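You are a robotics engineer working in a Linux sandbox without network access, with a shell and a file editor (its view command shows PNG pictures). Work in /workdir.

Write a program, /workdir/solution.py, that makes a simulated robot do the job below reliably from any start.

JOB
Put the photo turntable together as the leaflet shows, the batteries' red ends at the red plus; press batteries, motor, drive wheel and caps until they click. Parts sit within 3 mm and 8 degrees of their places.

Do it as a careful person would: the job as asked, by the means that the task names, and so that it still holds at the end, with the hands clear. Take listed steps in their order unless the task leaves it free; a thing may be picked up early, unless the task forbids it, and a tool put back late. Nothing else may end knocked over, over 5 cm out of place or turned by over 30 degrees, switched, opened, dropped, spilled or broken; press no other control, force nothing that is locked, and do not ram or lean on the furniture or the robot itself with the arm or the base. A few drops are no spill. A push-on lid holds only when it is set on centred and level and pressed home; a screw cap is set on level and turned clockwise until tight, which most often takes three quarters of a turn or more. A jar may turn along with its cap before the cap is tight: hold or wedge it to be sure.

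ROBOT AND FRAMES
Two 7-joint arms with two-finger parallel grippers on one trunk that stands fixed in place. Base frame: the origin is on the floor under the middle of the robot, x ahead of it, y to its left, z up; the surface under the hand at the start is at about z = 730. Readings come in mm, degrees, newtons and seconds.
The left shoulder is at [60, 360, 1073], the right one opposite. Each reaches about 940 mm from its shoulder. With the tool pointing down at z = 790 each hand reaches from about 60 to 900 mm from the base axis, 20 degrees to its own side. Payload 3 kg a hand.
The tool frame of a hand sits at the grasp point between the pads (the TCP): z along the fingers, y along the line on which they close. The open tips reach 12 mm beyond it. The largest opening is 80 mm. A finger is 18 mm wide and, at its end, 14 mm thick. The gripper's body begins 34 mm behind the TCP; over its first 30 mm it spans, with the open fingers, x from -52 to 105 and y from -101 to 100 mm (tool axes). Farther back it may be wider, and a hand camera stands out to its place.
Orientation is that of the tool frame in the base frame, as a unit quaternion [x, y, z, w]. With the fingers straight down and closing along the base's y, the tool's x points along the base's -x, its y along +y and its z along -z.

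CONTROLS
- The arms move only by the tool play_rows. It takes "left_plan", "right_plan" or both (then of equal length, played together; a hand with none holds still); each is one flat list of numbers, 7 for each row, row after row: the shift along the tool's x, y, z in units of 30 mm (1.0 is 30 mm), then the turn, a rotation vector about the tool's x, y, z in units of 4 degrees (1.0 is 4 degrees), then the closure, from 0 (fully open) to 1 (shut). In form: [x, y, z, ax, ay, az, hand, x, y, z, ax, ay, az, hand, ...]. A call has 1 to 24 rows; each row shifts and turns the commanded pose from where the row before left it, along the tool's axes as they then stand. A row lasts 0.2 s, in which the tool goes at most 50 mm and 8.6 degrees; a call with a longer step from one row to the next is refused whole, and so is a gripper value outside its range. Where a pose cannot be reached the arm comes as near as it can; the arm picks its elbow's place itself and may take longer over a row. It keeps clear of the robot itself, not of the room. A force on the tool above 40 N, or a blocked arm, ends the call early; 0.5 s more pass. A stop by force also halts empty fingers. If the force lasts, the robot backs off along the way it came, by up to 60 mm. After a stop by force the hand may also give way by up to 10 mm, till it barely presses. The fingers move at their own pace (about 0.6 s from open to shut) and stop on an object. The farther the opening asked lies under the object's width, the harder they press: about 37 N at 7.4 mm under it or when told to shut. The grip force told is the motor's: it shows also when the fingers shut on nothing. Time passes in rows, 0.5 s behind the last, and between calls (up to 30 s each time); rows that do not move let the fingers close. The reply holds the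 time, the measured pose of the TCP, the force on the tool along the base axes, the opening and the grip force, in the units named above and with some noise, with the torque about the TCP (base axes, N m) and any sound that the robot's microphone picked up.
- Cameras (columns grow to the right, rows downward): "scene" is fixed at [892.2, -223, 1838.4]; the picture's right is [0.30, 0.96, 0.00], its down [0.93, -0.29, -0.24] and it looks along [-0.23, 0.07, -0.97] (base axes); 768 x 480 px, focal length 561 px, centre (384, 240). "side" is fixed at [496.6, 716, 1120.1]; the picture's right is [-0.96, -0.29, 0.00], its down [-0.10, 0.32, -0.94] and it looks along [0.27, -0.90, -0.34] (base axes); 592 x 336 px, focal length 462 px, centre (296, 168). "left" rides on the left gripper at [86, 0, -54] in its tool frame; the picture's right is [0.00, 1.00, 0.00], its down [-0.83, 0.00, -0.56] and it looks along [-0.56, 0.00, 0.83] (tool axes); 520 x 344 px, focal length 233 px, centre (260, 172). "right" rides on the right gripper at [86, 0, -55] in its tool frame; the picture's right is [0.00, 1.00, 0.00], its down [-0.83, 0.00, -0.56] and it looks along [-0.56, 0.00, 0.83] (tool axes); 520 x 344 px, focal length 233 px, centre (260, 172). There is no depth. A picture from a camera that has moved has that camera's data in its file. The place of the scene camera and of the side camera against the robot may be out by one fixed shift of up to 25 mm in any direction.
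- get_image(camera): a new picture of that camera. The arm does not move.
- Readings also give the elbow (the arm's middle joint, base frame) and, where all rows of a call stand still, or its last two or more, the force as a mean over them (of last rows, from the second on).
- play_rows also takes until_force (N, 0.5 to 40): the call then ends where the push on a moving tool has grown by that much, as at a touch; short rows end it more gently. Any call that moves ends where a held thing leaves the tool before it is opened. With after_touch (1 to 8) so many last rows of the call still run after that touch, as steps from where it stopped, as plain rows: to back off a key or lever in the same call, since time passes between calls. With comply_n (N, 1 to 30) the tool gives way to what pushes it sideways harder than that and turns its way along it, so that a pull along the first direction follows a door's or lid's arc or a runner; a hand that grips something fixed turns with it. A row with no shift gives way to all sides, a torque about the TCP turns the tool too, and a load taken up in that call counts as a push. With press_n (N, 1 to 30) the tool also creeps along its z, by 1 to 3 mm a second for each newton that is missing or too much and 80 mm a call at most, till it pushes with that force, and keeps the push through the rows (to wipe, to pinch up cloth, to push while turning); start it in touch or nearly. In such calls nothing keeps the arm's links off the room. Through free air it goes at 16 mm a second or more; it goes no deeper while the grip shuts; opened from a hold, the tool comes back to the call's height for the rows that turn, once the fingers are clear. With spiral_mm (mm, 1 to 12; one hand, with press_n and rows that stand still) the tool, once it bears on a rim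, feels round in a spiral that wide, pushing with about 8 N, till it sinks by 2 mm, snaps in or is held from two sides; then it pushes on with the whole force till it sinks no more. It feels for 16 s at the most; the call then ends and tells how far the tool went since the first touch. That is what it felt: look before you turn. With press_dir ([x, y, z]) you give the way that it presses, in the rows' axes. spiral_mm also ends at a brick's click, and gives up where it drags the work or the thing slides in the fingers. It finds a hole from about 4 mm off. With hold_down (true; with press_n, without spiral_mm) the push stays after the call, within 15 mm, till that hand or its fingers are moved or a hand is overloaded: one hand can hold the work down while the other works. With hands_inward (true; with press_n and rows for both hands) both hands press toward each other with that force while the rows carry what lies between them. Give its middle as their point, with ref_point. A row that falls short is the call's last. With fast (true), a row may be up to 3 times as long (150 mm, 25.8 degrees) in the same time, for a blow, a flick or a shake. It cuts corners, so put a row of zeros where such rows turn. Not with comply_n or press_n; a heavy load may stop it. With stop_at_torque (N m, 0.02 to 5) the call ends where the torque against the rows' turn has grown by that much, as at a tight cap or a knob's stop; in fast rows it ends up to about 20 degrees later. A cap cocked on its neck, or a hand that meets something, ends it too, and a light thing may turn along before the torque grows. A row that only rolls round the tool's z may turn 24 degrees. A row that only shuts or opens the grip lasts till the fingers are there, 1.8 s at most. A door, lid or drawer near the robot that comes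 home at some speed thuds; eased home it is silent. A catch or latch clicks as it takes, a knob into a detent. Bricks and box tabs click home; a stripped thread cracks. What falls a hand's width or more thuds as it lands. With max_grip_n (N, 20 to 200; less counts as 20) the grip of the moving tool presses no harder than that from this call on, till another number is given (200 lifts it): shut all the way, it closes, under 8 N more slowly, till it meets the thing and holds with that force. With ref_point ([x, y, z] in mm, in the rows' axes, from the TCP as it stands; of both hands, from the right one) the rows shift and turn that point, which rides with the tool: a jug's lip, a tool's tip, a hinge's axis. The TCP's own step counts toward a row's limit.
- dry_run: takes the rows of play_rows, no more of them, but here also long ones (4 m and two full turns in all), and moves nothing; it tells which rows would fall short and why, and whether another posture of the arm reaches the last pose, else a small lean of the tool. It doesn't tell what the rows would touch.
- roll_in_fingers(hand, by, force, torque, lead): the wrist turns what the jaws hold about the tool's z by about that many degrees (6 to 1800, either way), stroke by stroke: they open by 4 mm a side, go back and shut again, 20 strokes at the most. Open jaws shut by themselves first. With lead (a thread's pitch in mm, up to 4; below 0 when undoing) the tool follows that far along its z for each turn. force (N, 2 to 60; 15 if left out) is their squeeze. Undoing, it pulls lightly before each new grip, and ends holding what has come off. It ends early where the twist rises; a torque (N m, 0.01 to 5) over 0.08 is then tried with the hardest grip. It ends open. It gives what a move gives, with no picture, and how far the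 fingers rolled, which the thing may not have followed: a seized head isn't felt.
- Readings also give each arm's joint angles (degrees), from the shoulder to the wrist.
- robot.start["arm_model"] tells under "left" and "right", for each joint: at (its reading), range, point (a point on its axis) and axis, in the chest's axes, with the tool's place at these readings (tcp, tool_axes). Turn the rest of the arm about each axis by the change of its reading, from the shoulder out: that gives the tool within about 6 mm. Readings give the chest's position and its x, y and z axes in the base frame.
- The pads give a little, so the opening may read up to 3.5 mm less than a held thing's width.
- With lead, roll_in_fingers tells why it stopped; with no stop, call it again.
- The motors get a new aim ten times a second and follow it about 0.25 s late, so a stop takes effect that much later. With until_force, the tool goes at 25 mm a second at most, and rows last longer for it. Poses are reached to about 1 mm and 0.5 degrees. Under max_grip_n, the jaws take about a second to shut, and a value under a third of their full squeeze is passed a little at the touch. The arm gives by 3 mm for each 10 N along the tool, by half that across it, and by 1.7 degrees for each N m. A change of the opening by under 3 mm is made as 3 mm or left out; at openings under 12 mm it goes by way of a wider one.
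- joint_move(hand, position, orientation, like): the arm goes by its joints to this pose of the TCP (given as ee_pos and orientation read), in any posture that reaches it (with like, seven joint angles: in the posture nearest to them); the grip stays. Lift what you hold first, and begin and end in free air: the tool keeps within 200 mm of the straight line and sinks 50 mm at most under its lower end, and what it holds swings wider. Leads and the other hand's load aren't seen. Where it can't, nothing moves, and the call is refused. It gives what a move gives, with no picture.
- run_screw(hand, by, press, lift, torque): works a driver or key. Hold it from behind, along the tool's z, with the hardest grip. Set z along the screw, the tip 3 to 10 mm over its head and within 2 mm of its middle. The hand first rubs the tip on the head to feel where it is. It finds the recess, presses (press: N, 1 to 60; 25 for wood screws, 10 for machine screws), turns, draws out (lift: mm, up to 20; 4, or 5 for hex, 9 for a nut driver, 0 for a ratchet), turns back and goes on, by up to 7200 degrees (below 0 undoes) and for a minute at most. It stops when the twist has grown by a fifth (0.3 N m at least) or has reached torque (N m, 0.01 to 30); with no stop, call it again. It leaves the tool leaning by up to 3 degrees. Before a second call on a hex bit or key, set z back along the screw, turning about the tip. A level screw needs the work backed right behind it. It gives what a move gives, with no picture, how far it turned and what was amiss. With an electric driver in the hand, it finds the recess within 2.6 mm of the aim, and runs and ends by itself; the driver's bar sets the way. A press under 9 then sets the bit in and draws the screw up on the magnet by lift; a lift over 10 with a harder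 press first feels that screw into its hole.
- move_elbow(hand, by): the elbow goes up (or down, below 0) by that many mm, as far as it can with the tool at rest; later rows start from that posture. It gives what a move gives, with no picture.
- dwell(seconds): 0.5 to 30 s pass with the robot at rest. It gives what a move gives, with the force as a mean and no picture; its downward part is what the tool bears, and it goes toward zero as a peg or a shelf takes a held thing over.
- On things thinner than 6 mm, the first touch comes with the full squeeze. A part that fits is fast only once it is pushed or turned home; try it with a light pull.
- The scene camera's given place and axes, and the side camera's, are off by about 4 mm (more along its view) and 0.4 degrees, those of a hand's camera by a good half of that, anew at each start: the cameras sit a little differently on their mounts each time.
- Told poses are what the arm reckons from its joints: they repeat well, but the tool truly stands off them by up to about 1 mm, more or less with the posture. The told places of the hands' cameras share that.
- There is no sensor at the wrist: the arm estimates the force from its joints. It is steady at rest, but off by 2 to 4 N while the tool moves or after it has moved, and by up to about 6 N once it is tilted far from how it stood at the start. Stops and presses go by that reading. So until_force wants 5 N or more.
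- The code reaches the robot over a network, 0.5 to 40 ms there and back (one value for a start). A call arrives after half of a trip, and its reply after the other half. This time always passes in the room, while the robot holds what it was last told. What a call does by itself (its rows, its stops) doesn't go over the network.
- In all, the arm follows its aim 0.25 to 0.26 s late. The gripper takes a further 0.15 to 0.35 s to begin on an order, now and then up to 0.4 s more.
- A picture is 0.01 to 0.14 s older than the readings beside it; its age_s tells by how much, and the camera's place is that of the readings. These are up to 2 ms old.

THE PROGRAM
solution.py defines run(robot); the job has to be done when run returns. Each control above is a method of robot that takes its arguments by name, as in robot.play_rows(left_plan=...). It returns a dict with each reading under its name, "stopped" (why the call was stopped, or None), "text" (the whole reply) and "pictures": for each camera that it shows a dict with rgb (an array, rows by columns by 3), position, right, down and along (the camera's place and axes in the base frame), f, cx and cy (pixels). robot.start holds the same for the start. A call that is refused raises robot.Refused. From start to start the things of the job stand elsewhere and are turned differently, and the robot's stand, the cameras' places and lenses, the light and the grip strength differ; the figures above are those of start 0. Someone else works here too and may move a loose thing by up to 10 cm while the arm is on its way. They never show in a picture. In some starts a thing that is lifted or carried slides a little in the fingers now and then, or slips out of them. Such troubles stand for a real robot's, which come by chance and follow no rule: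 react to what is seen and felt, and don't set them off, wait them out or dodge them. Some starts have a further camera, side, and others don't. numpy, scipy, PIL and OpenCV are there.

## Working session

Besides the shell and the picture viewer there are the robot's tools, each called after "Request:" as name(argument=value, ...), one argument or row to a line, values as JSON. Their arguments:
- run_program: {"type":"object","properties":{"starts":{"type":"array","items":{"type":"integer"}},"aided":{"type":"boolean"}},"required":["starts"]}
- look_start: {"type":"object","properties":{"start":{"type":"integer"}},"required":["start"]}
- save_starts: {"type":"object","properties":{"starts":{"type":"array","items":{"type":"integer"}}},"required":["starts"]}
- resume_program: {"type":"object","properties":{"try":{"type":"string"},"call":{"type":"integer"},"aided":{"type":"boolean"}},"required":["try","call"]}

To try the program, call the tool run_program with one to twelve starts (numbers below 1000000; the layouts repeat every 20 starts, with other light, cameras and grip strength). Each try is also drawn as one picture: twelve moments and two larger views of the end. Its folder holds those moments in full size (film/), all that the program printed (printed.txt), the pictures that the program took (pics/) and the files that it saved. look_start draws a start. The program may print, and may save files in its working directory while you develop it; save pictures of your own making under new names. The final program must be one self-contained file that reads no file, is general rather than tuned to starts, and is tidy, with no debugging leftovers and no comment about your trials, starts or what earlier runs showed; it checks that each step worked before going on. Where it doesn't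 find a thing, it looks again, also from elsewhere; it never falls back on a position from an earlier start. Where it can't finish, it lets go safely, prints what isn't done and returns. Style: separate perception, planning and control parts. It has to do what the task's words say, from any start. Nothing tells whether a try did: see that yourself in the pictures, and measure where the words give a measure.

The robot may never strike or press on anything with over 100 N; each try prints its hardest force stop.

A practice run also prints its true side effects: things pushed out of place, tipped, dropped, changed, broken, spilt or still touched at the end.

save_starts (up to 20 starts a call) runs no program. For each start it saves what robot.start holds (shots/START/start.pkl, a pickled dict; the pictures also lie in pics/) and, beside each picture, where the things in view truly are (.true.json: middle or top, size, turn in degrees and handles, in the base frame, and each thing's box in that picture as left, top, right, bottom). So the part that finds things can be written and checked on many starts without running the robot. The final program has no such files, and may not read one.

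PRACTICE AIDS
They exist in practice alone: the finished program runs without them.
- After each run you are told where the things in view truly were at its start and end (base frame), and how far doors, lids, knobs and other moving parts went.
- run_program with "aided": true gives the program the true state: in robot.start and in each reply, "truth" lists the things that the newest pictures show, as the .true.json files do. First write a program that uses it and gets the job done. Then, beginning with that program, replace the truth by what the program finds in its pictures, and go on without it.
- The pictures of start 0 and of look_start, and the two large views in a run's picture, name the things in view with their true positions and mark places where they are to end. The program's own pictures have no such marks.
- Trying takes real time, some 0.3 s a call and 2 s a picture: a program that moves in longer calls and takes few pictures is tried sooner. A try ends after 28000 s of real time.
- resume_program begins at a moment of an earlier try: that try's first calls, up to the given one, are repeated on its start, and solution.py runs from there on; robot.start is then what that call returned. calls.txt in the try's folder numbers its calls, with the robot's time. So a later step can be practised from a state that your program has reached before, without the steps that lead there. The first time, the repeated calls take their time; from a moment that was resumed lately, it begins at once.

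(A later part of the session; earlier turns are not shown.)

```bash
cd /workdir; sed -n 330,640p src/20_perception.py
```

```text
        group = next((group for group in groups if np.linalg.norm((spot - group[0][0])[:2]) < 0.8 * kind.radius), None)
        if group is None:
            if len(groups) < places:
                groups.append([(spot, attitude)])
        elif len(group) < per_place and all(attitude is not other for _, other in group):
            group.append((spot, attitude))
    return [shift(*spot) @ attitude for group in groups for spot, attitude in group]


def coloured_places(kind, view, centres, attitude):
    """The places at which a thing in this attitude would mostly cover its own colour."""
    probes = [(kind.colour, attitude[:3, 3])]
    if kind.outline or not kind.period:
        probes = [(colour, probe) for colour, points in (kind.outline or kind.shape).colours(500 * UP)
                  for probe in apply(attitude, points[1::2])]
    pixels = [(colour, view.project(centres + probe)) for colour, probe in probes]
    hits = [view.inside(spots) & view.sample(view.near(colour), spots) for colour, spots in pixels]
    return centres[np.mean(hits, axis=0) >= 0.5]


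def search(kind, view, centres):
    """Sightings of a kind of thing that rests level, among places on a level grid."""
    resting = shift(z=kind.rest)
    angles = np.arange(0, kind.period, 15.0) if kind.period and not kind.outline else [0.0]
    sightings = []
    for pose in strongest_peaks(kind, [view], coloured_places(kind, view, centres, resting),
                                [turn(z=angle) @ resting for angle in angles], 10):
        if kind.outline:
            pose = fit(kind.outline, pose, [view], (5, 5, 4, LEVEL, LEVEL, LEVEL))
            if likeness(kind.outline, pose, view) < WORTH_A_LOOK:
                continue
            pose = track(kind, pose, view, 0.0, kind.period / 2)
        pose = fit(kind.shape, pose, [view], (5, 5, 3, LEVEL, LEVEL, 10 if kind.period else LEVEL), reaches=(3, 2, 1.5))
        sightings.append(Sighting(kind, pose, likeness(kind.shape, pose, view)))
    return sightings


def fallen_attitudes(kind):
    """The ways in which a fallen part may lie, about its middle."""
    spins = np.arange(0, kind.period, 180 if kind.lying else 15) if kind.period and not kind.outline else (0,)
    attitudes = []
    for tilt in kind.tilts:
        girth = math.cos(math.radians(tilt)) if kind.lying else math.sin(math.radians(tilt))
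        count = max(1, round(girth * (40 if kind in BROAD else 24 if kind.lying else 16)))
        attitudes += [turn(z=360 * index / count) @ turn(y=tilt) @ turn(z=spin) @ shift(*-kind.middle)
                      for index in range(count // 2 if kind.lying and not tilt else count) for spin in spins]
    return attitudes


def eventful_places(kind, view, centres):
    """The places round which a view shows both edges and the part's colour."""
    if kind in BROAD:
        return coloured_places(kind, view, centres, shift(*-kind.middle))
    size = max(1, round(1.4 * kind.radius * view.focal / np.linalg.norm(centres.mean(0) - view.eye)))
    edges = cv2.blur(np.linalg.norm(view.directions, axis=2), (2 * size, 2 * size))
    colour = cv2.blur(view.mask(kind.colour).astype(np.float32), (size, size))
    pixels = view.project(centres)
    return centres[view.inside(pixels) & (view.sample(edges, pixels) > 1 / size) & (view.sample(colour, pixels) > 0.12)]


def plausibility(kind, pose, obstacles):
    """From 0 to 1; it falls where a part would reach into other things, or hang in the air."""
    points, height = apply(pose, kind.hull), kind.bottom(pose) - TABLE
    clearance = min(shape.distance(apply(inverse(other), points)) for shape, other in obstacles)
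    sunk, afloat = -min(height, clearance, WORK_AREA[1] - points[:, 0].max()), min(height - 10, clearance)
    return float(np.clip(min((5 - sunk) / 3, (8 - afloat) / 4), 0, 1))


def hunt(kind, views, place, span, blockers):
    """Sightings of a part that may lie anyhow, and on anything, near a place that the views show."""
    step = 3.0 if kind in BROAD else 2.0
    centres = np.vstack([level_grid(span, step) + (*place[:2], TABLE + height) for height in np.arange(3, 70, step)])
    centres = centres[(centres[:, 0] > WORK_AREA[0]) & (centres[:, 0] < WORK_AREA[1])]
    for view in views:
        centres = eventful_places(kind, view, centres) if len(centres) else centres
    for pose in strongest_peaks(kind, views, centres, fallen_attitudes(kind), *((10, 6) if span > 30 else (3, 16))):
        pose = fit(kind.outline or kind.shape, pose, views, (3, 3, 3, 10, 10, 10), blockers=blockers,
                   reaches=(3, 2.5, 2, 1.5))
        if kind.outline:
            pose = max((pose @ turn(z=spin) for spin in np.arange(0, kind.period, 4)),
                       key=lambda trial: edge_match(kind.shape, trial, views[0]))
        if kind.lying:
            pose = pose @ turn(x=math.degrees(math.atan2(-pose[2, 1], pose[2, 2])))
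        shown = [len(view.edges(kind.shape, pose, blockers)[0]) / len(kind.shape.edges(apply(inverse(pose), view.eye))[0])
                 for view in views]
        score = math.sqrt(np.prod([likeness(kind.shape, pose, view, blockers) for view in views]))
        score *= min(1.0, 1.6 * np.mean(shown)) * plausibility(kind, pose, blockers)
        yield settled(Sighting(kind, pose, score, askew=True))


def resting_height(kind, pose):
    """The height at which a part would rest on the table, a tray or its rails, whichever is nearest."""
    levels = np.array([TABLE, TRAY_FLOOR, TRAY_FLOOR + kind.stand]) + kind.rest
    return levels[np.abs(levels - pose[2, 3]).argmin()]


def settled(part):
    """Takes a part that is nearly level, and nearly at a resting height, to rest there."""
    if part.kind.tilt(part.pose) < 7 and abs(resting_height(part.kind, part.pose) - part.pose[2, 3]) < 2.2:
        return Sighting(part.kind, part.pose if part.kind in BROAD else part.kind.levelled(part.pose), part.likeness)
    return part


def refine(part, pose, views, blockers):
    """The pose of a loose part that lies about here; broad parts may always lie a little aslant."""
    def fitted(start, height):
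        tilt = 3.0 if kind in BROAD or part.askew else LEVEL
        spreads = (4, 4, height, tilt, tilt, 8 if kind.period else 3 if part.askew else LEVEL)
        return fit(kind.shape, start, views, spreads, blockers=blockers, reaches=(4, 3, 2, 1.5))

    kind = part.kind
    pose = fitted(pose, 0.3 if part.askew else 3.0)
    level = resting_height(kind, pose)
    if part.askew or len(views) < 2 or abs(level - pose[2, 3]) > 2.2 or kind.tilt(pose) > 1.5:
        return pose
    log('   free z', pose[2, 3] - level)  # DEV
    return fitted(placed(pose, (*pose[:2, 3], level)), 0.02)


def refine_held(kind, hold, view, blockers):
    """A held part's pose in the tool frame, and whether it still sits about as it was taken."""
    def settle(start, sink, pitch):
        spreads = (0.05, 0.5, sink, 0.1, pitch, 0.3 if kind.period else LEVEL)
        pose = fit(kind.shape, start, [view], spreads, axes=view.tool, blockers=blockers, reaches=(4, 3, 2, 1.5))
        return inverse(view.tool) @ pose, presence(kind.shape, pose, view, blockers)

    kept, kept_score = settle(view.tool @ hold, 1, 0.2)
    sinks = np.outer(np.arange(-1, 12, 0.5), view.tool[:3, 2])
    pitched = [view.tool @ placed(turn(y=pitch) @ hold, hold[:3, 3]) for pitch in range(-30, 31, 3)]
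    scores = np.array([sweep(kind.shape, pose, view, sinks, blockers) for pose in pitched])
    row, column = np.unravel_index(scores.argmax(), scores.shape)
    slid, slid_score = settle(shift(*sinks[column]) @ pitched[row], 3, 5)
    log('   held', kept[:3, 3] - hold[:3, 3], kept_score, '| slid', slid[2, 3] - hold[2, 3], rotation_vector(slid @ inverse(hold))[1], slid_score)  # DEV
    sunk, pitch = slid[2, 3] - hold[2, 3], rotation_vector(slid @ inverse(hold))[1]
    if sunk > -1 and (sunk > 2.2 or abs(pitch) > 4) and slid_score > kept_score + 0.15:
        return slid, False
    return kept, kept_score >= WORTH_A_LOOK and abs(kept[2, 3] - hold[2, 3]) < 2.2


def in_work_area(places):
    return (places[:, 0] > WORK_AREA[0]) & (places[:, 0] < WORK_AREA[1] - 25)


def places_in_view(view, height, step=2.5):
    """A level grid of the places that a view shows well."""
    centres = level_grid(340, step) + (view.eye[0] + 120, view.eye[1], height)
    pixels = view.project(centres)
    steep = np.linalg.norm((centres - view.eye)[:, :2], axis=1) < 1.6 * (view.eye[2] - height)
    return centres[view.inside(pixels) & steep & in_work_area(centres)]


class Bench:
    """What is known of the work place: the base, the parts built in, and the loose parts."""

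    def __init__(self):
        self.base = None
        self.whole = BASE  # the turntable as far as it is built
        self.built = []
        self.loose = []
        self.rims = []     # of the trays, as (shape, pose)
        self.bumps = []    # unknown things that the fingers have met, as (shape, pose)
        self.bare = None   # free places, as `bare_places` gives them
        self.refuted = []  # sightings that came to nothing

    def add(self, step):
        """Records a part as built in. Broad parts hide the base and become its landmarks."""
        self.built.append(step)
        small = [solid for step in self.built if step.kind not in BROAD
                 for solid in step.kind.shape.mounted(step.seat, plain=True)]
        broad = [solid for step in self.built if step.kind in BROAD
                 for solid in (step.kind.outline or step.kind.shape).mounted(step.seat)]
        self.whole = replace(BASE, shape=Shape(*BASE.shape.mounted(np.eye(4)), *small, *broad),
                             outline=Shape(*BASE_RIM, *broad))

    def turntable(self):
        return [(self.whole.shape, self.base)]

    def obstacles(self, but=None):
        return self.turntable() + [(part.kind.shape, part.pose) for part in self.loose if part is not but]

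    def in_the_way(self, part):
        return self.obstacles(but=part) + self.rims + self.bumps

    def best(self, kind):
        return max((part for part in self.loose if part.kind is kind), key=lambda part: part.likeness, default=None)

    def forget(self, part):
        self.loose = [other for other in self.loose if other is not part]

    def refute(self, part):
        self.forget(part)
        self.refuted.append(part)

    def on_base(self, pose):
        x, y, _ = apply(inverse(self.base), pose[:3, 3])
        return math.hypot(x, y) < BASE.radius or (-135 < x < 0 and abs(y) < 42)

    def note(self, sightings):
        """Adds sightings; where two claim one place, or the kit has no more such, the most convincing stay."""
        kept = []
        missing = Counter(step.kind for step in leaflet()[len(self.built):])
        for part in sorted(self.loose + sightings, key=lambda part: -part.likeness):
            if part.likeness >= WORTH_A_LOOK and missing[part.kind] and all(
                    gap(part.pose, other.pose) > 0.95 * max(part.kind.radius, other.kind.radius) for other in kept):
                kept.append(part)
                missing[part.kind] -= 1
        self.loose = kept

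    def scan(self, view):
        """Notes the loose parts that a view shows."""
        centres = places_in_view(view, TRAY_FLOOR)
        self.note([part for kind in PARTS for part in search(kind, view, centres) if not self.on_base(part.pose)])

    def strays(self, kind, views, place, span):
        """Sightings near a place of parts that are not yet known, the most convincing first."""
        def near(part, other, pose):
            return np.linalg.norm(part.middle - apply(pose, other.middle)) < 8

        known = ([(step.kind, self.base @ step.seat) for step in self.built]
                 + [(part.kind, part.pose) for part in self.loose])
        known = [other for other in known if other[0] is kind or other[0] not in BROAD]
        sightings, strays = list(hunt(kind, views, place, span, self.obstacles())), []
        for part in sightings:
            part.likeness *= 0.9 ** sum(other.kind is kind and near(part, kind, other.pose) for other in self.refuted)
        for part in sorted(sightings, key=lambda part: -part.likeness):
            if part.likeness >= WORTH_A_LOOK and not any(near(part, *other) for other in known):
                strays.append(part)
                known.append((kind, part.pose))
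        log('strays', span, [(p.pose[:3, 3], round(kind.tilt(p.pose)), p.likeness) for p in strays[:3]])  # DEV
        return strays

    def in_guide(self, step, pose):
        """Whether a part at this pose is in its seat, or needs only to be pressed home."""
        kind, seat = step.kind, self.base @ step.seat
        offset = apply(pose, kind.middle) - apply(seat, kind.middle)
        twist = abs(wrap(bearing(pose[:3, 0]) - bearing(seat[:3, 0]))) if kind.period and not kind.outline else 0
        return (np.linalg.norm(offset[:2]) < 2.5 and offset[2] < (step.entry - 2 if step.clicks else 2.5)
                and kind.tilt(pose) < 8 and min(twist, abs(kind.period - twist)) < 8)

    def find_base(self, view):
        """Searches a view for the base; returns how far above the table it seems to stand, or None."""
        sightings = search(self.whole, view, places_in_view(view, TABLE))
        best = max(sightings, key=lambda sighting: sighting.likeness, default=None)
        log('find_base', [(s.pose[:3, 3], s.likeness) for s in sightings if s.likeness > 0.2])  # DEV
        if best is None or best.likeness < WORTH_A_LOOK:
            return None
        self.base = placed(best.pose, (*best.pose[:2, 3], TABLE))
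        return best.pose[2, 3] - TABLE

    def follow_base(self, view, blockers=(), span=6.0):
        """Brings the base's pose up to date; False if the view does not show it about where it was."""
        shape = self.whole.shape
        poses = [fit(shape, start, [view], (3, 3, 0.3, LEVEL, LEVEL, 3), blockers=blockers, reaches=(3, 2, 1.5, 1.5))
                 for start in (self.base, track(self.whole, self.base, view, span, span / 2, blockers))]
        scores = [edge_match(shape, pose, view, blockers) for pose in poses]
        pose, score = poses[np.argmax(scores)], max(scores)
        log('base', pose[:3, 3], bearing(pose[:3, 0]), scores)  # DEV
        mark('base', view, BASE, pose)  # DEV
        if score >= WORTH_A_LOOK:
            self.base = placed(pose, (*pose[:2, 3], TABLE))
        return score >= WORTH_A_LOOK

    def plus_sides(self, views):
        """For each battery bay, the side of the base's y on which the red plus is."""
        def redness(x, side):
            marks = apply(self.base @ shift(x, 8 * side, 12), level_grid(4, 1.0))
            return sum(view.sample(view.mask("red"), view.project(marks))[view.sees(marks)].sum() for view in views)
        return [max((-1, 1), key=lambda side: redness(x, side)) for x in BATTERY_BAYS]


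def tray_rims(views, step=2.0):
    """The rims of the trays that the views show, as (shape, pose)."""
    grid = level_grid(600, step) + (*np.mean([view.eye[:2] for view in views], axis=0), TABLE)
    pink = np.zeros(len(grid), bool)
    for view in views:
        foot, top = view.project(grid), view.project(grid + 10 * UP)
        pink |= view.inside(foot) & view.sample(view.mask("pink"), foot) & view.sample(view.mask("pink"), top)
    cells = pink.reshape(round(math.sqrt(len(grid))), -1).astype(np.uint8)
    count, labels, stats, _ = cv2.connectedComponentsWithStats(cv2.morphologyEx(cells, cv2.MORPH_OPEN, np.ones((5, 5))))
    rims = []
    for label in range(1, count):
        if stats[label, cv2.CC_STAT_AREA] * step ** 2 > 150 ** 2:
            (x, y), (length, width), angle = cv2.minAreaRect(grid[labels.ravel() == label, :2].astype(np.float32))
            rims.append((rim_shape(length + step, width + step), shift(x, y, TABLE) @ turn(z=angle)))
            log('tray', x, y, length, width, angle)  # DEV
    return rims


def bare_places(view, step=5.0):
    """Places on the bare table or tray, as rows of x, y, z and how far the bare patch reaches round each."""
    strong = np.linalg.norm(view.directions, axis=2) > 0.3
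    table = view.mask("pale") & (np.abs(view.hsv[..., 2] - 1.0) < 0.45)
    grid = level_grid(300, step) + (view.eye[0] + 120, view.eye[1], TABLE)
    count = round(math.sqrt(len(grid)))
    places = []
    for surface, height in ((table, TABLE), (view.mask("pink"), TRAY_FLOOR)):
        grid[:, 2] = height
        bare = cv2.erode((surface & ~strong).astype(np.uint8), np.ones((2, 2)))
        cells = (view.sample(bare, view.project(grid)) & view.sees(grid)).reshape(count, count).astype(np.uint8)
        reach = step * cv2.distanceTransform(np.pad(cells, 1), cv2.DIST_L2, 5)[1:-1, 1:-1].ravel()
        places.append(np.c_[grid, reach][reach > 0])
    return np.vstack(places)
```

```bash
cd /workdir; cat src/30_planning.py src/40_control.py; cat dev/tail.py; cat dev/build.sh
```

```text
# ----------------------------------------------------------------------------
# Planning
# ----------------------------------------------------------------------------

FULL_OPENING = 80.0
TIP = 12.0             # the finger tips reach this far beyond the TCP
TRAVEL = TABLE + 100   # at this height of the TCP a held part clears the turntable
PLAY = 1.8             # between each finger and a part that it has let go
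ENOUGH_ROOM = 2.5
ROLLS = (0, 8, -8, 15, -15)
SLIGHT_LEANS = (0, 4, -4, 8, -8)
LEAN_RANGE = (-45, 15)  # beyond it the palm would touch the table
ALL_LEANS = SLIGHT_LEANS + (-14, -20, -25, -30, -35, -40, -45)


class Reach:
    """Which tool poses an arm can take."""

    def __init__(self, start, side):
        model = start["arm_model"][side]
        points, axes = np.array(model["point"]), np.array(model["axis"])
        self.shoulder = points[1] + start["chest position"]
        self.length = np.linalg.norm(points[3] - points[1]) + np.linalg.norm(points[4] - points[3])
        self.wrist_back = (model["tcp"] - points[4]) @ np.array(model["tool_axes"])[2]
        self.wrist_aside = np.linalg.norm(np.cross(points[6] - points[4], axes[6]))
        tool = np.eye(4)
        tool[:3, :3] = np.array(model["tool_axes"]).T
        low, high = model["range"][6]
        self.middle_twist = (heading_and_tilt(tool)[0] - bearing(model["tcp"] - points[1])
                             + np.sign(axes[6][2]) * ((low + high) / 2 - model["at"][6]))
        self.twist_range = (high - low) / 2

    def slack(self, tool):
        """How far the arm is from being stretched out."""
        offset = tool[:3, 3] - self.wrist_back * tool[:3, 2] - self.shoulder
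        along = offset @ tool[:3, 2]
        aside = np.linalg.norm(offset - along * tool[:3, 2]) - self.wrist_aside
        return self.length - math.hypot(along, aside)

    def outward(self, pose):
        return bearing(pose[:3, 3] - self.shoulder)

    def twist(self, tool):
        """The last joint's angle from the middle of its range."""
        return wrap(heading_and_tilt(tool)[0] - self.outward(tool) - self.middle_twist)

    def unwound(self, tool):
        """The tool's heading, counted on within the wrist's range, and its tilt."""
        return self.outward(tool) + self.middle_twist + self.twist(tool), heading_and_tilt(tool)[1]

    def allows(self, tool, slack=5.0):
        return self.slack(tool) >= slack and abs(self.twist(tool)) <= self.twist_range - 8

    def within(self, tool):
        """The pose, drawn toward the shoulder as far as is needed to reach it with ease."""
        for _ in range(30):
            if self.slack(tool) < 15:
                tool = shift(*-10 * turn(z=self.outward(tool))[:3, 0]) @ tool
        return tool

    def strain(self, tool):
        """A cost that grows as the arm nears its limits."""
        return 0.1 * max(0.0, 20.0 - self.slack(tool)) + (self.twist(tool) / self.twist_range) ** 2


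def finger_points(opening):
    """Points on the fingers' outsides, in the tool frame."""
    return np.array([[x, side * (opening / 2 + share * thickness), z]
                     for z, thickness in ((12, 14), (8, 14), (4, 14), (0, 14), (-4, 14), (-8, 14),
                                          (-12, 18), (-16, 22), (-21, 26), (-27, 32))
                     for x in (-9, -4.5, 0, 4.5, 9) for share in (0, 0.33, 0.67, 1) for side in (-1, 1)])


PALM_POINTS = np.array([[x, y, -34.0] for x in np.linspace(-52, 105, 21) for y in np.linspace(-100, 100, 26)])


def room(tool, opening, obstacles, floor):
    """The least distance between the hand and the obstacles, given as (shape, pose)."""
    fingers, palm = apply(tool, finger_points(opening)), apply(tool, PALM_POINTS)
    points = np.vstack([fingers, palm[palm[:, 2] < TRAVEL - 30]])
    to_leaflet = WORK_AREA[1] + 0.6 * (palm[:, 2] - TABLE) - palm[:, 0]
    return min([palm[:, 2].min() - floor - 5, to_leaflet.min()]
               + [shape.distance(apply(inverse(pose), points)) for shape, pose in obstacles if gap(pose, tool) < 280])


def holding(grip, lean=0.0, flip=0.0):
    """The part's pose in the tool frame; a leaning hand keeps its lower corner at the grip."""
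    beyond = np.clip(lean / 6.0, -grip.width / 4, grip.width / 4)
    tips = shift(*grip.point) @ turn(z=grip.spin + flip) @ shift(beyond, 0, 9 * math.sin(math.radians(abs(lean))))
    return inverse(tips @ hand_axes(0, lean) @ shift(z=-TIP))


def symmetries(kind, rolls=(0,)):
    """The turns of a part that make no difference."""
    return [turn(z=spin) @ turn(x=roll) for spin in np.arange(0, 360, kind.period or 15)
            for roll in (rolls if kind.lying else (0,))]


@dataclass
class Approach:
    """A tool pose at which a part is taken or left."""
    tool: np.ndarray
    opening: float
    room: float
    cost: float


def best_approach(reach, tools, openings, obstacles, floor=TABLE):
    """The reachable tool pose with the most room and the least strain, or None."""
    best = None
    costs = [(reach.strain(tool) + 0.04 * angle_between(tool[:3, 2], -UP)
              + 0.02 * (apply(tool, PALM_POINTS)[:, 0].max() - tool[0, 3]), tool)
             for tool in tools if reach.allows(tool) and steepness(tool[:3, 1]) < 20 and tool[2, 2] < -0.6]
    for cost, tool in sorted(costs, key=lambda entry: entry[0]):
        for index, opening in enumerate(openings):
            if best and cost + index >= best.cost:
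                break
            if apply(tool, finger_points(opening))[:, 2].min() < floor:
                continue
            spare = room(tool, opening, obstacles, floor)
            total = cost + index + 4 * max(0.0, ENOUGH_ROOM - spare)
            if best is None or total < best.cost:
                best = Approach(tool, opening, spare, total)
    return best


@dataclass
class Grasp:
    """A way to hold a part, and the tool poses at which it can be taken so."""
    grip: Grip
    hold: np.ndarray  # the part's pose in the tool frame
    tools: list
    cost: float


def set_grasps(part, grip, leans, cost=0.0):
    """The grasps with one of the grips that go with the part's kind."""
    kind = part.kind
    poses = [part.pose @ same for same in symmetries(kind, ROLLS if part.askew else (0,))]
    for lean, flip in product(leans, (0, 180) if kind.period or grip.point[:2] != (0, 0) else (0,)):
        hold = holding(grip, lean, flip)
        yield Grasp(grip, hold, [pose @ inverse(hold) for pose in poses], cost + 0.3 * abs(lean))


def building_grasps(part):
    """For building a part in, the hand stays nearly upright and uses the first grip."""
    return set_grasps(part, part.kind.grips[0], SLIGHT_LEANS)


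def moving_grasps(part):
    for grip in part.kind.grips:
        yield from set_grasps(part, grip, ALL_LEANS, 0.02 * grip.spin + 0.1 * grip.point[2])


def righting_axes(hold, share=1.0):
    """The hand's orientation that brings a held part nearest to upright, using a share of how far it can lean."""
    up = hold[:3, 2]
    lean, roll = -np.degrees([math.atan2(up[0], -up[2]), math.asin(np.clip(up[1], -1, 1))])
    return hand_axes(0, np.clip(lean, *np.multiply(LEAN_RANGE, share))) @ turn(x=share * np.clip(roll, -15, 15))


def pinches(part):
    """Grasps from any side, for a small part that lies awkwardly; those cost more from which it may twist out."""
    first = bearing(part.pose[:3, 0 if part.kind.period else 2])
    points = apply(part.pose, part.kind.hull) - part.middle
    wobbles = np.array([turn(*angle * axis)[:3, 1] for axis in np.eye(3)[::2] for angle in (-25, -10, 10, 25)]).T
    for heading, lean in product(range(0, 360, 15), (0, 15, 24, -15, -30)) if part.kind not in BROAD else ():
        axes = hand_axes(first + heading, lean)
        local, attitude = points @ axes[:3, :3], inverse(axes) @ part.pose
        tilt = part.kind.tilt(righting_axes(attitude) @ attitude)
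        for aside, depth in product((0, -5, 5), (6, 3, 0, -3)):
            between = local[np.abs(local[:, 0] - aside) < 9]
            pinched, deeper = between[between[:, 2] < depth - 1], between[between[:, 2] < depth + 2]
            if len(pinched) and np.ptp(pinched[:, 2]) > 2 and np.ptp(pinched[:, 1]) < FULL_OPENING - 10:
                width = np.ptp(pinched[:, 1])
                tips = shift(*part.middle) @ axes @ shift(aside, pinched[:, 1].min() + width / 2, depth)
                unsteady = np.ptp(deeper[:, 1]) - min(width, np.ptp(pinched @ wobbles, axis=0).min())
                tool = tips @ shift(z=-TIP)
                grip = Grip(tuple(apply(inverse(part.pose), tips[:3, 3])), width, margins=(4, 2))
                yield Grasp(grip, inverse(tool) @ part.pose, [tool],
                            3 * min(unsteady, 4) + 0.3 * abs(aside) + 0.6 * (6 - depth) + 0.4 * min(tilt, 45) + 0.1 * tilt)


def plan_take(reach, part, grasp, obstacles):
    floor, grip = part.kind.bottom(part.pose), grasp.grip
    if floor > TRAY_FLOOR + 2:
        floor = TRAY_FLOOR + 0.5
    approach = best_approach(reach, grasp.tools, [grip.width + 2 * margin for margin in grip.margins], obstacles, floor)
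    if approach and approach.room > -0.5 and room(approach.tool, grip.width + 1, obstacles, floor) > -1:
        return approach
    return None


def plan_seating(reach, part, seat, grip, hold, obstacles):
    tools = [seat @ same @ inverse(hold) for same in symmetries(part.kind, ROLLS)]
    return best_approach(reach, tools, [grip.width + 2 * PLAY], obstacles)


def plan_leave(reach, part, place, grip, hold, obstacles):
    """Leaves a part as upright as the hand can lean; it rights itself from a small tilt."""
    kind = part.kind
    middle, floor = shift(*apply(hold, kind.middle)), kind.bottom(place)
    for share in (1.0, 0.85, 0.5) if part.askew else (1.0,):
        upright = middle @ swing(hold[:3, 2], righting_axes(hold, share)[2, :3]) @ inverse(middle) @ hold
        spins = [turn(z=spin) for spin in range(0, 360, 15)] if part.askew else symmetries(kind)
        tools = [place @ spin @ inverse(upright) for spin in spins]
        tools = [above(tool, floor - kind.bottom(tool @ hold)) for tool in tools]
        approach = best_approach(reach, tools, [grip.width + 2 * PLAY], obstacles, floor - 1.5)
        if approach and approach.room > 0.5:
            approach.cost += 30 * (1 - share)
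            return approach
    return None


@dataclass
class Carry:
    """How an arm takes a part so that it can leave it at a given place."""
    grasp: Grasp
    take: Approach
    cost: float


def plan_carry(reach, part, place, obstacles, grasps):
    """The best carry with one of the grasps that this function offers, or None."""
    best, plan_end = None, plan_seating if grasps is building_grasps else plan_leave
    for grasp in sorted(grasps(part), key=lambda grasp: grasp.cost):
        least = best.cost if best else np.inf
        if grasp.cost >= least or (best and grasps is pinches and grasp.cost > best.grasp.cost + 5):
            break
        take = plan_take(reach, part, grasp, obstacles)
        if take and grasp.cost + take.cost < least:
            end = plan_end(reach, part, place, grasp.grip, grasp.hold, obstacles)
            if end and grasp.cost + take.cost + end.cost < least:
                best = Carry(grasp, take, grasp.cost + take.cost + end.cost)
    return best


def plan_draw(reach, base, steps):
    """The gap between two forks that faces the robot, as a frame with x inward, and how far
    the base must come that way for the arm to reach every seat with ease."""
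    front = min((base @ turn(z=angle) for angle in range(0, 360, 60)), key=lambda frame: abs(bearing(frame[:3, 0])))
    for distance in range(0, 150, 5):
        tools = [placed(FINGERS_DOWN, (base @ step.seat)[:3, 3] - distance * front[:3, 0] + TIP * UP) for step in steps]
        if min(map(reach.slack, tools)) >= 25:
            break
    return front, distance


def free_spots(part, start, builder, bench):
    """Bare places near `start`, best first, from which the building arm could take a part with ease."""
    kind, positions, reaches = part.kind, bench.bare[:, :3], bench.bare[:, 3]
    obstacles, in_the_way = bench.obstacles(but=part), bench.in_the_way(part)
    nearest = min(pose[0, 3] for _, pose in obstacles)
    merit = (np.minimum(reaches, kind.radius + 15) - 0.03 * np.linalg.norm(positions - start[:3, 3], axis=1)
             - np.maximum(0.0, nearest - 30 - positions[:, 0]))
    rim = np.array([turn(z=angle)[:3, 0] * kind.radius * share for angle in range(0, 360, 8) for share in (0.5, 1)])
    tried = []
    for position in positions[np.argsort(-merit)]:
        spot = shift(*position) @ shift(z=kind.rest)
        if len(tried) > 200:
            break
        if any(gap(spot, other) < 12 for other in tried):
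            continue
        tried.append(spot)
        if any(shape.distance(apply(inverse(pose) @ spot, rim + 4 * UP)) < 10 for shape, pose in obstacles):
            continue
        for spin in range(0, int(kind.period) or 1, 180):
            moved = Sighting(kind, spot @ turn(z=spin), 1.0)
            take = plan_take(builder, moved, next(building_grasps(moved)), in_the_way)
            if take and take.cost < 4 and builder.slack(take.tool) > 20:
                yield moved.pose
# ----------------------------------------------------------------------------
# Control
# ----------------------------------------------------------------------------

MOST_ROWS = 24


@dataclass
class Load:
    """A part in the fingers."""
    part: Sighting    # as it lay before it was lifted
    grip: Grip
    hold: np.ndarray  # its pose in the tool frame


class Arm:
    """One arm with its gripper and hand camera."""

    def __init__(self, robot, side):
        self.robot, self.side = robot, side
        self.reply = robot.start
        self.aim = self.pose
        self.closure = 0.0
        self.reach = Reach(robot.start, side)
        picture = robot.start["pictures"][side]
        self.camera = Camera(inverse(self.pose) @ camera_pose(picture), table_colour(picture))
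        self.posture = self.joints
        self.load = None
        self.clicked = False

    @property
    def pose(self):
        pose = shift(*self.reply[self.side + "_ee_pos"])
        pose[:3, :3] = Rotation.from_quat(self.reply[self.side + "_orientation"]).as_matrix()
        return pose

    @property
    def opening(self):
        return self.reply[self.side + "_gripper_width"]

    @property
    def joints(self):
        return [float(angle) for angle in self.reply[self.side + "_joint angles"]]

    @property
    def wound_up(self):
        """Whether the first and third joints have crept far round against each other."""
        return abs(self.joints[2] - self.posture[2]) > 70

    force = property(lambda self: np.array(self.reply[self.side + "_force"], float))  # DEV
    def holds(self, grip):
        return abs(self.opening - grip.width) < 4

    def picture(self):
        return self.robot.get_image(camera=self.side)["pictures"][self.side]

    def look(self):
        """A view from the hand's camera, taken at rest."""
        return View(self.picture(), self.camera, self.pose, self.opening)

    def set_opening(self, opening):
        self.closure = 1.0 - min(opening, FULL_OPENING) / FULL_OPENING
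        self.play([self.aim])

    def move(self, *waypoints, stride=35.0, rest=1, **options):
        """Goes through the waypoints in straight lines; False if the robot stopped early."""
        poses = []
        for target in waypoints:
            poses += self.line(poses[-1] if poses else self.aim, target, stride)
        poses += poses[-1:] * rest
        return all(self.play(poses[first:first + MOST_ROWS], **options) for first in range(0, len(poses), MOST_ROWS))

    def travel(self, target):
        """Goes up, over and down to a pose in free air."""
        height = max(TRAVEL, min(self.aim[2, 3], target[2, 3]))
        corners = [placed(pose, (*pose[:2, 3], height)) for pose in (self.aim, target) if pose[2, 3] < height - 1]
        if not self.move(*corners, target, stride=20.0 if self.load else 35.0, rest=2):
            raise Trouble("the " + self.side + " arm was stopped on its way: " + self.reply["stopped"])
        self.follow_reading(0.3)

    def unwind(self):
        """Takes up the first posture again; there must be free air all round the hand."""
        self.call(self.robot.joint_move, hand=self.side, position=self.reply[self.side + "_ee_pos"],
                  orientation=self.reply[self.side + "_orientation"], like=self.posture)
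        self.aim = self.pose

    def rise(self, height):
        self.move(above(self.aim, height), stride=8)

    def line(self, start, end, stride):
        """Poses from start to end; the wrist turns the way that its range allows."""
        (heading0, tilt0), (heading1, tilt1) = self.reach.unwound(start), self.reach.unwound(end)
        length = np.linalg.norm(end[:3, 3] - start[:3, 3])
        angle = abs(heading1 - heading0) + np.linalg.norm(tilt1 - tilt0)
        count = max(1, math.ceil(length / stride), math.ceil(angle / 8.0))
        return [placed(turn(*tilt0 + (tilt1 - tilt0) * t) @ hand_axes(heading0 + (heading1 - heading0) * t),
                       start[:3, 3] + (end[:3, 3] - start[:3, 3]) * t)
                for t in np.arange(1, count + 1) / count]

    def call(self, control, **arguments):
        try:
            self.reply = control(**arguments)
        except self.robot.Refused as refusal:
            raise Trouble("a move was refused: " + str(refusal)) from refusal

    def play(self, poses, **options):
        rows, previous = [], self.aim
        for pose in poses:
            step = inverse(previous) @ pose
            rows += [*step[:3, 3] / 30.0, *rotation_vector(step) / 4.0, self.closure]
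            previous = pose
        self.call(self.robot.play_rows, **{self.side + "_plan": [float(v) for v in rows]}, **options)
        self.clicked |= any(sound in self.reply["text"].partition("heard:")[2] for sound in ("snap", "click"))
        stopped = self.reply["stopped"] is not None
        self.aim = nearest_on([self.aim, *poses], self.pose) if stopped else previous
        if stopped and "commanded pose is now the measured one" in self.reply["stopped"]:
            self.aim = self.pose
        if "press_n" in options:
            self.aim = placed(self.aim, (*self.aim[:2, 3], self.pose[2, 3]))
        if self.load and not self.holds(self.load.grip):
            name, self.load = self.load.part.kind.name, None
            raise Lost("the " + name + " slipped out of the fingers", self.pose)
        return not stopped

    def follow_reading(self, share):
        """Rows start from the commanded pose, which is not told; in free air the readings scatter round it."""
        error = inverse(self.aim) @ self.pose
        if np.linalg.norm(error[:3, 3]) > 4.0:
            share = 1.0
        self.aim = self.aim @ shift(*share * error[:3, 3]) @ turn(*share * rotation_vector(error))

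    def home_in(self, target, steps=3):
        """Comes down to a pose in short steps, each of which corrects a share of what the readings show."""
        for remaining in range(steps - 1, -1, -1):
            self.follow_reading(0.4)
            self.move(above(target, 1.5 * remaining), stride=8.0, rest=0)
            log('   home_in', self.pose[:3, 3] - above(target, 1.5 * remaining)[:3, 3], rotation_vector(self.pose @ inverse(target)))  # DEV

    def press_until_click(self):
        """Presses straight down, harder and harder, until a click is heard."""
        for push in (12, 20, 28):
            self.move(self.aim, rest=6, press_n=push, press_dir=[float(v) for v in -self.aim[2, :3]])
            log('press', push, self.pose[:3, 3], self.force, self.clicked)  # DEV
            if self.clicked:
                return

    def let_go(self):
        """Opens just enough to free the load, and rises clear of it."""
        width, self.load = self.load.grip.width, None
        self.set_opening(width + 2 * PLAY)
        self.rise(25)
        self.follow_reading(1.0)


# ---- dev tail
import pickle, os, time as _time, traceback
def _f(a):
    if isinstance(a, np.ndarray): return '[' + ' '.join(f'{v:.2f}' for v in a.ravel()) + ']'
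    if isinstance(a, (float, np.floating)): return f'{a:.2f}'
    if isinstance(a, (tuple, list)): return '(' + ' '.join(_f(v) for v in a) + ')'
    return str(a)
class _Proxy:
    def __init__(s, robot): s.r = robot; s.start = robot.start; s.Refused = robot.Refused; s.n = 0; s.truth = None; s.t = 0
    def __getattr__(s, name):
        def call(**k):
            s.n += 1
            if _time.time() - _T0 > 2100: log('TIMEOUT'); raise SystemExit
            r = getattr(s.r, name)(**k)
            s.truth = r.get('truth') or s.truth; s.t = r.get('time', s.t)
            if name == 'get_image': _PICS.append((s.n, k['camera'], r.get('truth')))
            if name != 'get_image':
                st = r.get('stopped') or ''; tx = r['text']
                extra = [l for l in tx.split('\n') if l and 'joints allow' not in l and not l.startswith(('time', 'left_', 'right_', 'chest', 'stopped in row'))]
                if 'as was asked' in st: log('   ! touch')
                elif st: log('   !', st)
                if extra: log('   >', ' / '.join(extra)[:300])
            return r
        return call
_PICS = []; _T0 = _time.time()
_P = None
_LOG = []
def log(*a): _LOG.append(' '.join([f'{_P.n if _P else 0:4d}', *map(_f, a)])); open('log.txt', 'w').write('\n'.join(_LOG) + '\n')
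_print = print
def print(*a):
    if not str(a[0]).startswith('Trying'): _print(*a)
    log('PRINT', *a)
_MARKS = []
def mark(tag, view, kind, pose):
    _MARKS.append(dict(step=len(_STATES) - 1, n=_P.n, tag=tag, pic=view.raw[0], opening=view.raw[1], tool=view.tool, white=view.camera.white, mount=view.camera.mount.copy(), kind=kind.name, pose=pose, truth=_P.truth))
KINDS = {k.name: k for k in PARTS}
def _state(b):
    return dict(rims=[(2*sh.solids[0][0].bounds[0,1], 2*sh.solids[0][0].bounds[1,1], p) for sh, p in b.bench.rims], base=b.bench.base, built=[(s.kind.name, s.seat) for s in b.bench.built],
                loose=[(p.kind.name, p.pose, p.likeness) for p in b.bench.loose],
                cams={k: (a.camera.white, a.camera.mount, a.closure) for k, a in b.arms.items()},
                start={k: v for k, v in b.right.robot.start.items() if k != 'truth'} if not RESUME else None, n=_P.n)
_STATES = {}
def checkpoint(b):
    k = len(b.bench.built); _STATES[k] = _state(b); _STATES[k]['start'] = None
    log('=== step', k, b.steps[k].kind.name, 't', _P.t, 'real', round(_time.time() - _T0), [round(j) for j in b.right.joints], [round(j) for j in b.left.joints])
    pickle.dump(_STATES, open('states.pkl', 'wb'))
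    if k >= STOP_AT: raise SystemExit
_run = run
_persist = Builder.persist
def _resume(b):
    st = pickle.load(open(f'/workdir/runs/{RESUME[0]}/states.pkl', 'rb'))[RESUME[1]]
    _P.n = st['n']
    r = _P.dwell(seconds=0.5)
    for k, a in b.arms.items():
        a.camera.white, a.camera.mount, a.closure = st['cams'][k]; a.reply = r; a.aim = a.pose
    b.bench.rims = [(rim_shape(l, w), p) for l, w, p in st.get('rims', [])]
    b.bench.base = st['base']; b.bench.loose = [Sighting(KINDS[n], p, l) for n, p, l in st['loose']]
    for s, (n, seat) in zip(b.steps, st['built']): b.bench.add(replace(s, seat=seat))
    b.base_in_doubt = False
    for step in b.steps[len(b.bench.built):]:
        checkpoint(b); b.persist(b.build_in, step)
import random
_aim_at = Builder.aim_at
_DROPPED = set()
def _dropping_aim_at(b, step):
    arm, k = b.right, len(b.bench.built)
    if k not in _DROPPED and _RNG.random() < DROP_P.get(step.kind.name, DROP_P.get('*', 0)):
        _DROPPED.add(k)
        ap = plan_seating(arm.reach, arm.load.part, above(b.bench.base @ step.seat, step.release), arm.load.grip, arm.load.hold, b.bench.turntable())
        mode = _RNG.random()
        if mode < 0.15:
            arm.travel(above(ap.tool, step.entry - step.release + 8)); poses = [arm.aim] * 3
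        else:
            arm.move(overhead(arm.aim), rest=0)
            line = arm.line(arm.aim, overhead(ap.tool), 20.0)
            d = [gap(p, ap.tool) for p in line]
            want = _RNG.uniform(10, 110) if mode < 0.7 else _RNG.uniform(100, max(d + [101]))
            n = int(np.argmin(np.abs(np.array(d) - want)))
            if n > 2: arm.move(line[n - 3], rest=0)
            poses = (line + line[-1:] * 3)[max(0, n - 2):n + 1]
        load, arm.load = arm.load, None
        arm.closure = 1 - min(80, load.grip.width + 5) / 80
        arm.play(poses + poses[-1:])
        arm.set_opening(0)
        log('INJECT', step.kind.name, round(mode, 2), arm.pose[:3, 3])
        raise Lost('the ' + step.kind.name + ' was dropped', arm.pose)
    return _aim_at(b, step)
Builder.aim_at = _dropping_aim_at
def _skipping(b, action, *a):
    try: return _persist(b, action, *a)
    except Trouble as t:
        if not DROP_P or not a: raise
        print('SKIP', a[0].kind.name, t); raise SystemExit
Builder.persist = _skipping
def run(robot):
    global _P, _RNG
    _RNG = random.Random(int(robot.start['pictures']['left']['rgb'].sum()))
    _P = _Proxy(robot)
    if RESUME:
        _P.start = pickle.load(open('/workdir/shots/0/start.pkl', 'rb')); Builder.build = _resume
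    try: _run(_P)
    except SystemExit: pass
    except Exception: print(traceback.format_exc()[-900:])
    log('end t', _P.t)
    pickle.dump(_MARKS, open('marks.pkl', 'wb'))
    pickle.dump(_PICS, open('truths.pkl', 'wb'))
#!/bin/bash
# build.sh final | build.sh dev [STOP_AT] [RESUME_RUN RESUME_STEP]
cd /workdir
if [ "$1" = final ]; then
  (cat src/00_head.py; for f in src/10_kit.py src/20_perception.py src/30_planning.py src/40_control.py; do echo; cat $f; [ $f != src/40_control.py ] && echo; done; cat src/50_job.py) | grep -v '# DEV$' | cat -s > /tmp/s.py
  python3 dev/tidy.py
else
  R=None; [ -n "$3" ] && R="('$3',$4)"
  (cat src/*.py dev/tail.py; echo "STOP_AT=${2:-99}; RESUME=$R; DROP_P=${DROP:-dict()}") > solution.py
fi
python3 -c "import ast;ast.parse(open('/workdir/solution.py').read())"
```

```bash
cd /workdir; cp -r src dev/src_v4; dev/build.sh final; wc solution.py; cat dev/tidy.py | head -40; grep -n "log(\|mark(" solution.py
```

```text
long 904 122
long 1298 123
long 1586 122
long 1866 125
 1931 10805 91980 solution.py
import re,ast
s=open('/tmp/s.py').read()
lines=s.split('\n'); out=[]
for l in lines:
    top = l.startswith(('def ','class ','@dataclass')) or (l.startswith('# ---') and not (out and out[-1].startswith('#')))
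    if top and out and not out[-1].startswith(('@','#')):
        while out and out[-1]=='' : out.pop()
        out+=['','']
    elif l and not l.startswith((' ','#',')',']','}')) and out and out[-1]=='':
        # top-level statement after a def/class body gets two blank lines
        k=len(out)-1
        while out[k]=='': k-=1
        j=k
        while j>=0 and (out[j].startswith(' ') or out[j]==''): j-=1
        if out[j].startswith(('def ','class ')):
            while out[-1]=='' : out.pop()
            out+=['','']
    out.append(l)
s='\n'.join(out).rstrip('\n')+'\n'
ast.parse(s)
open('/workdir/solution.py','w').write(s)
for i,l in enumerate(s.split('\n'),1):
    if len(l)>120: print('long',i,len(l))
    if re.search(r'\b(log|mark|checkpoint)\(',l): print('dev',i,l)
names=re.findall(r'^\s*(?:def|class) (\w+)|^([A-Z_]+) =',s,re.M)
for a,b in names:
    n=a or b
    if len(re.findall(r'\b'+n+r'\b',s))<2 and n not in('run','__init__'): print('unused',n)
```

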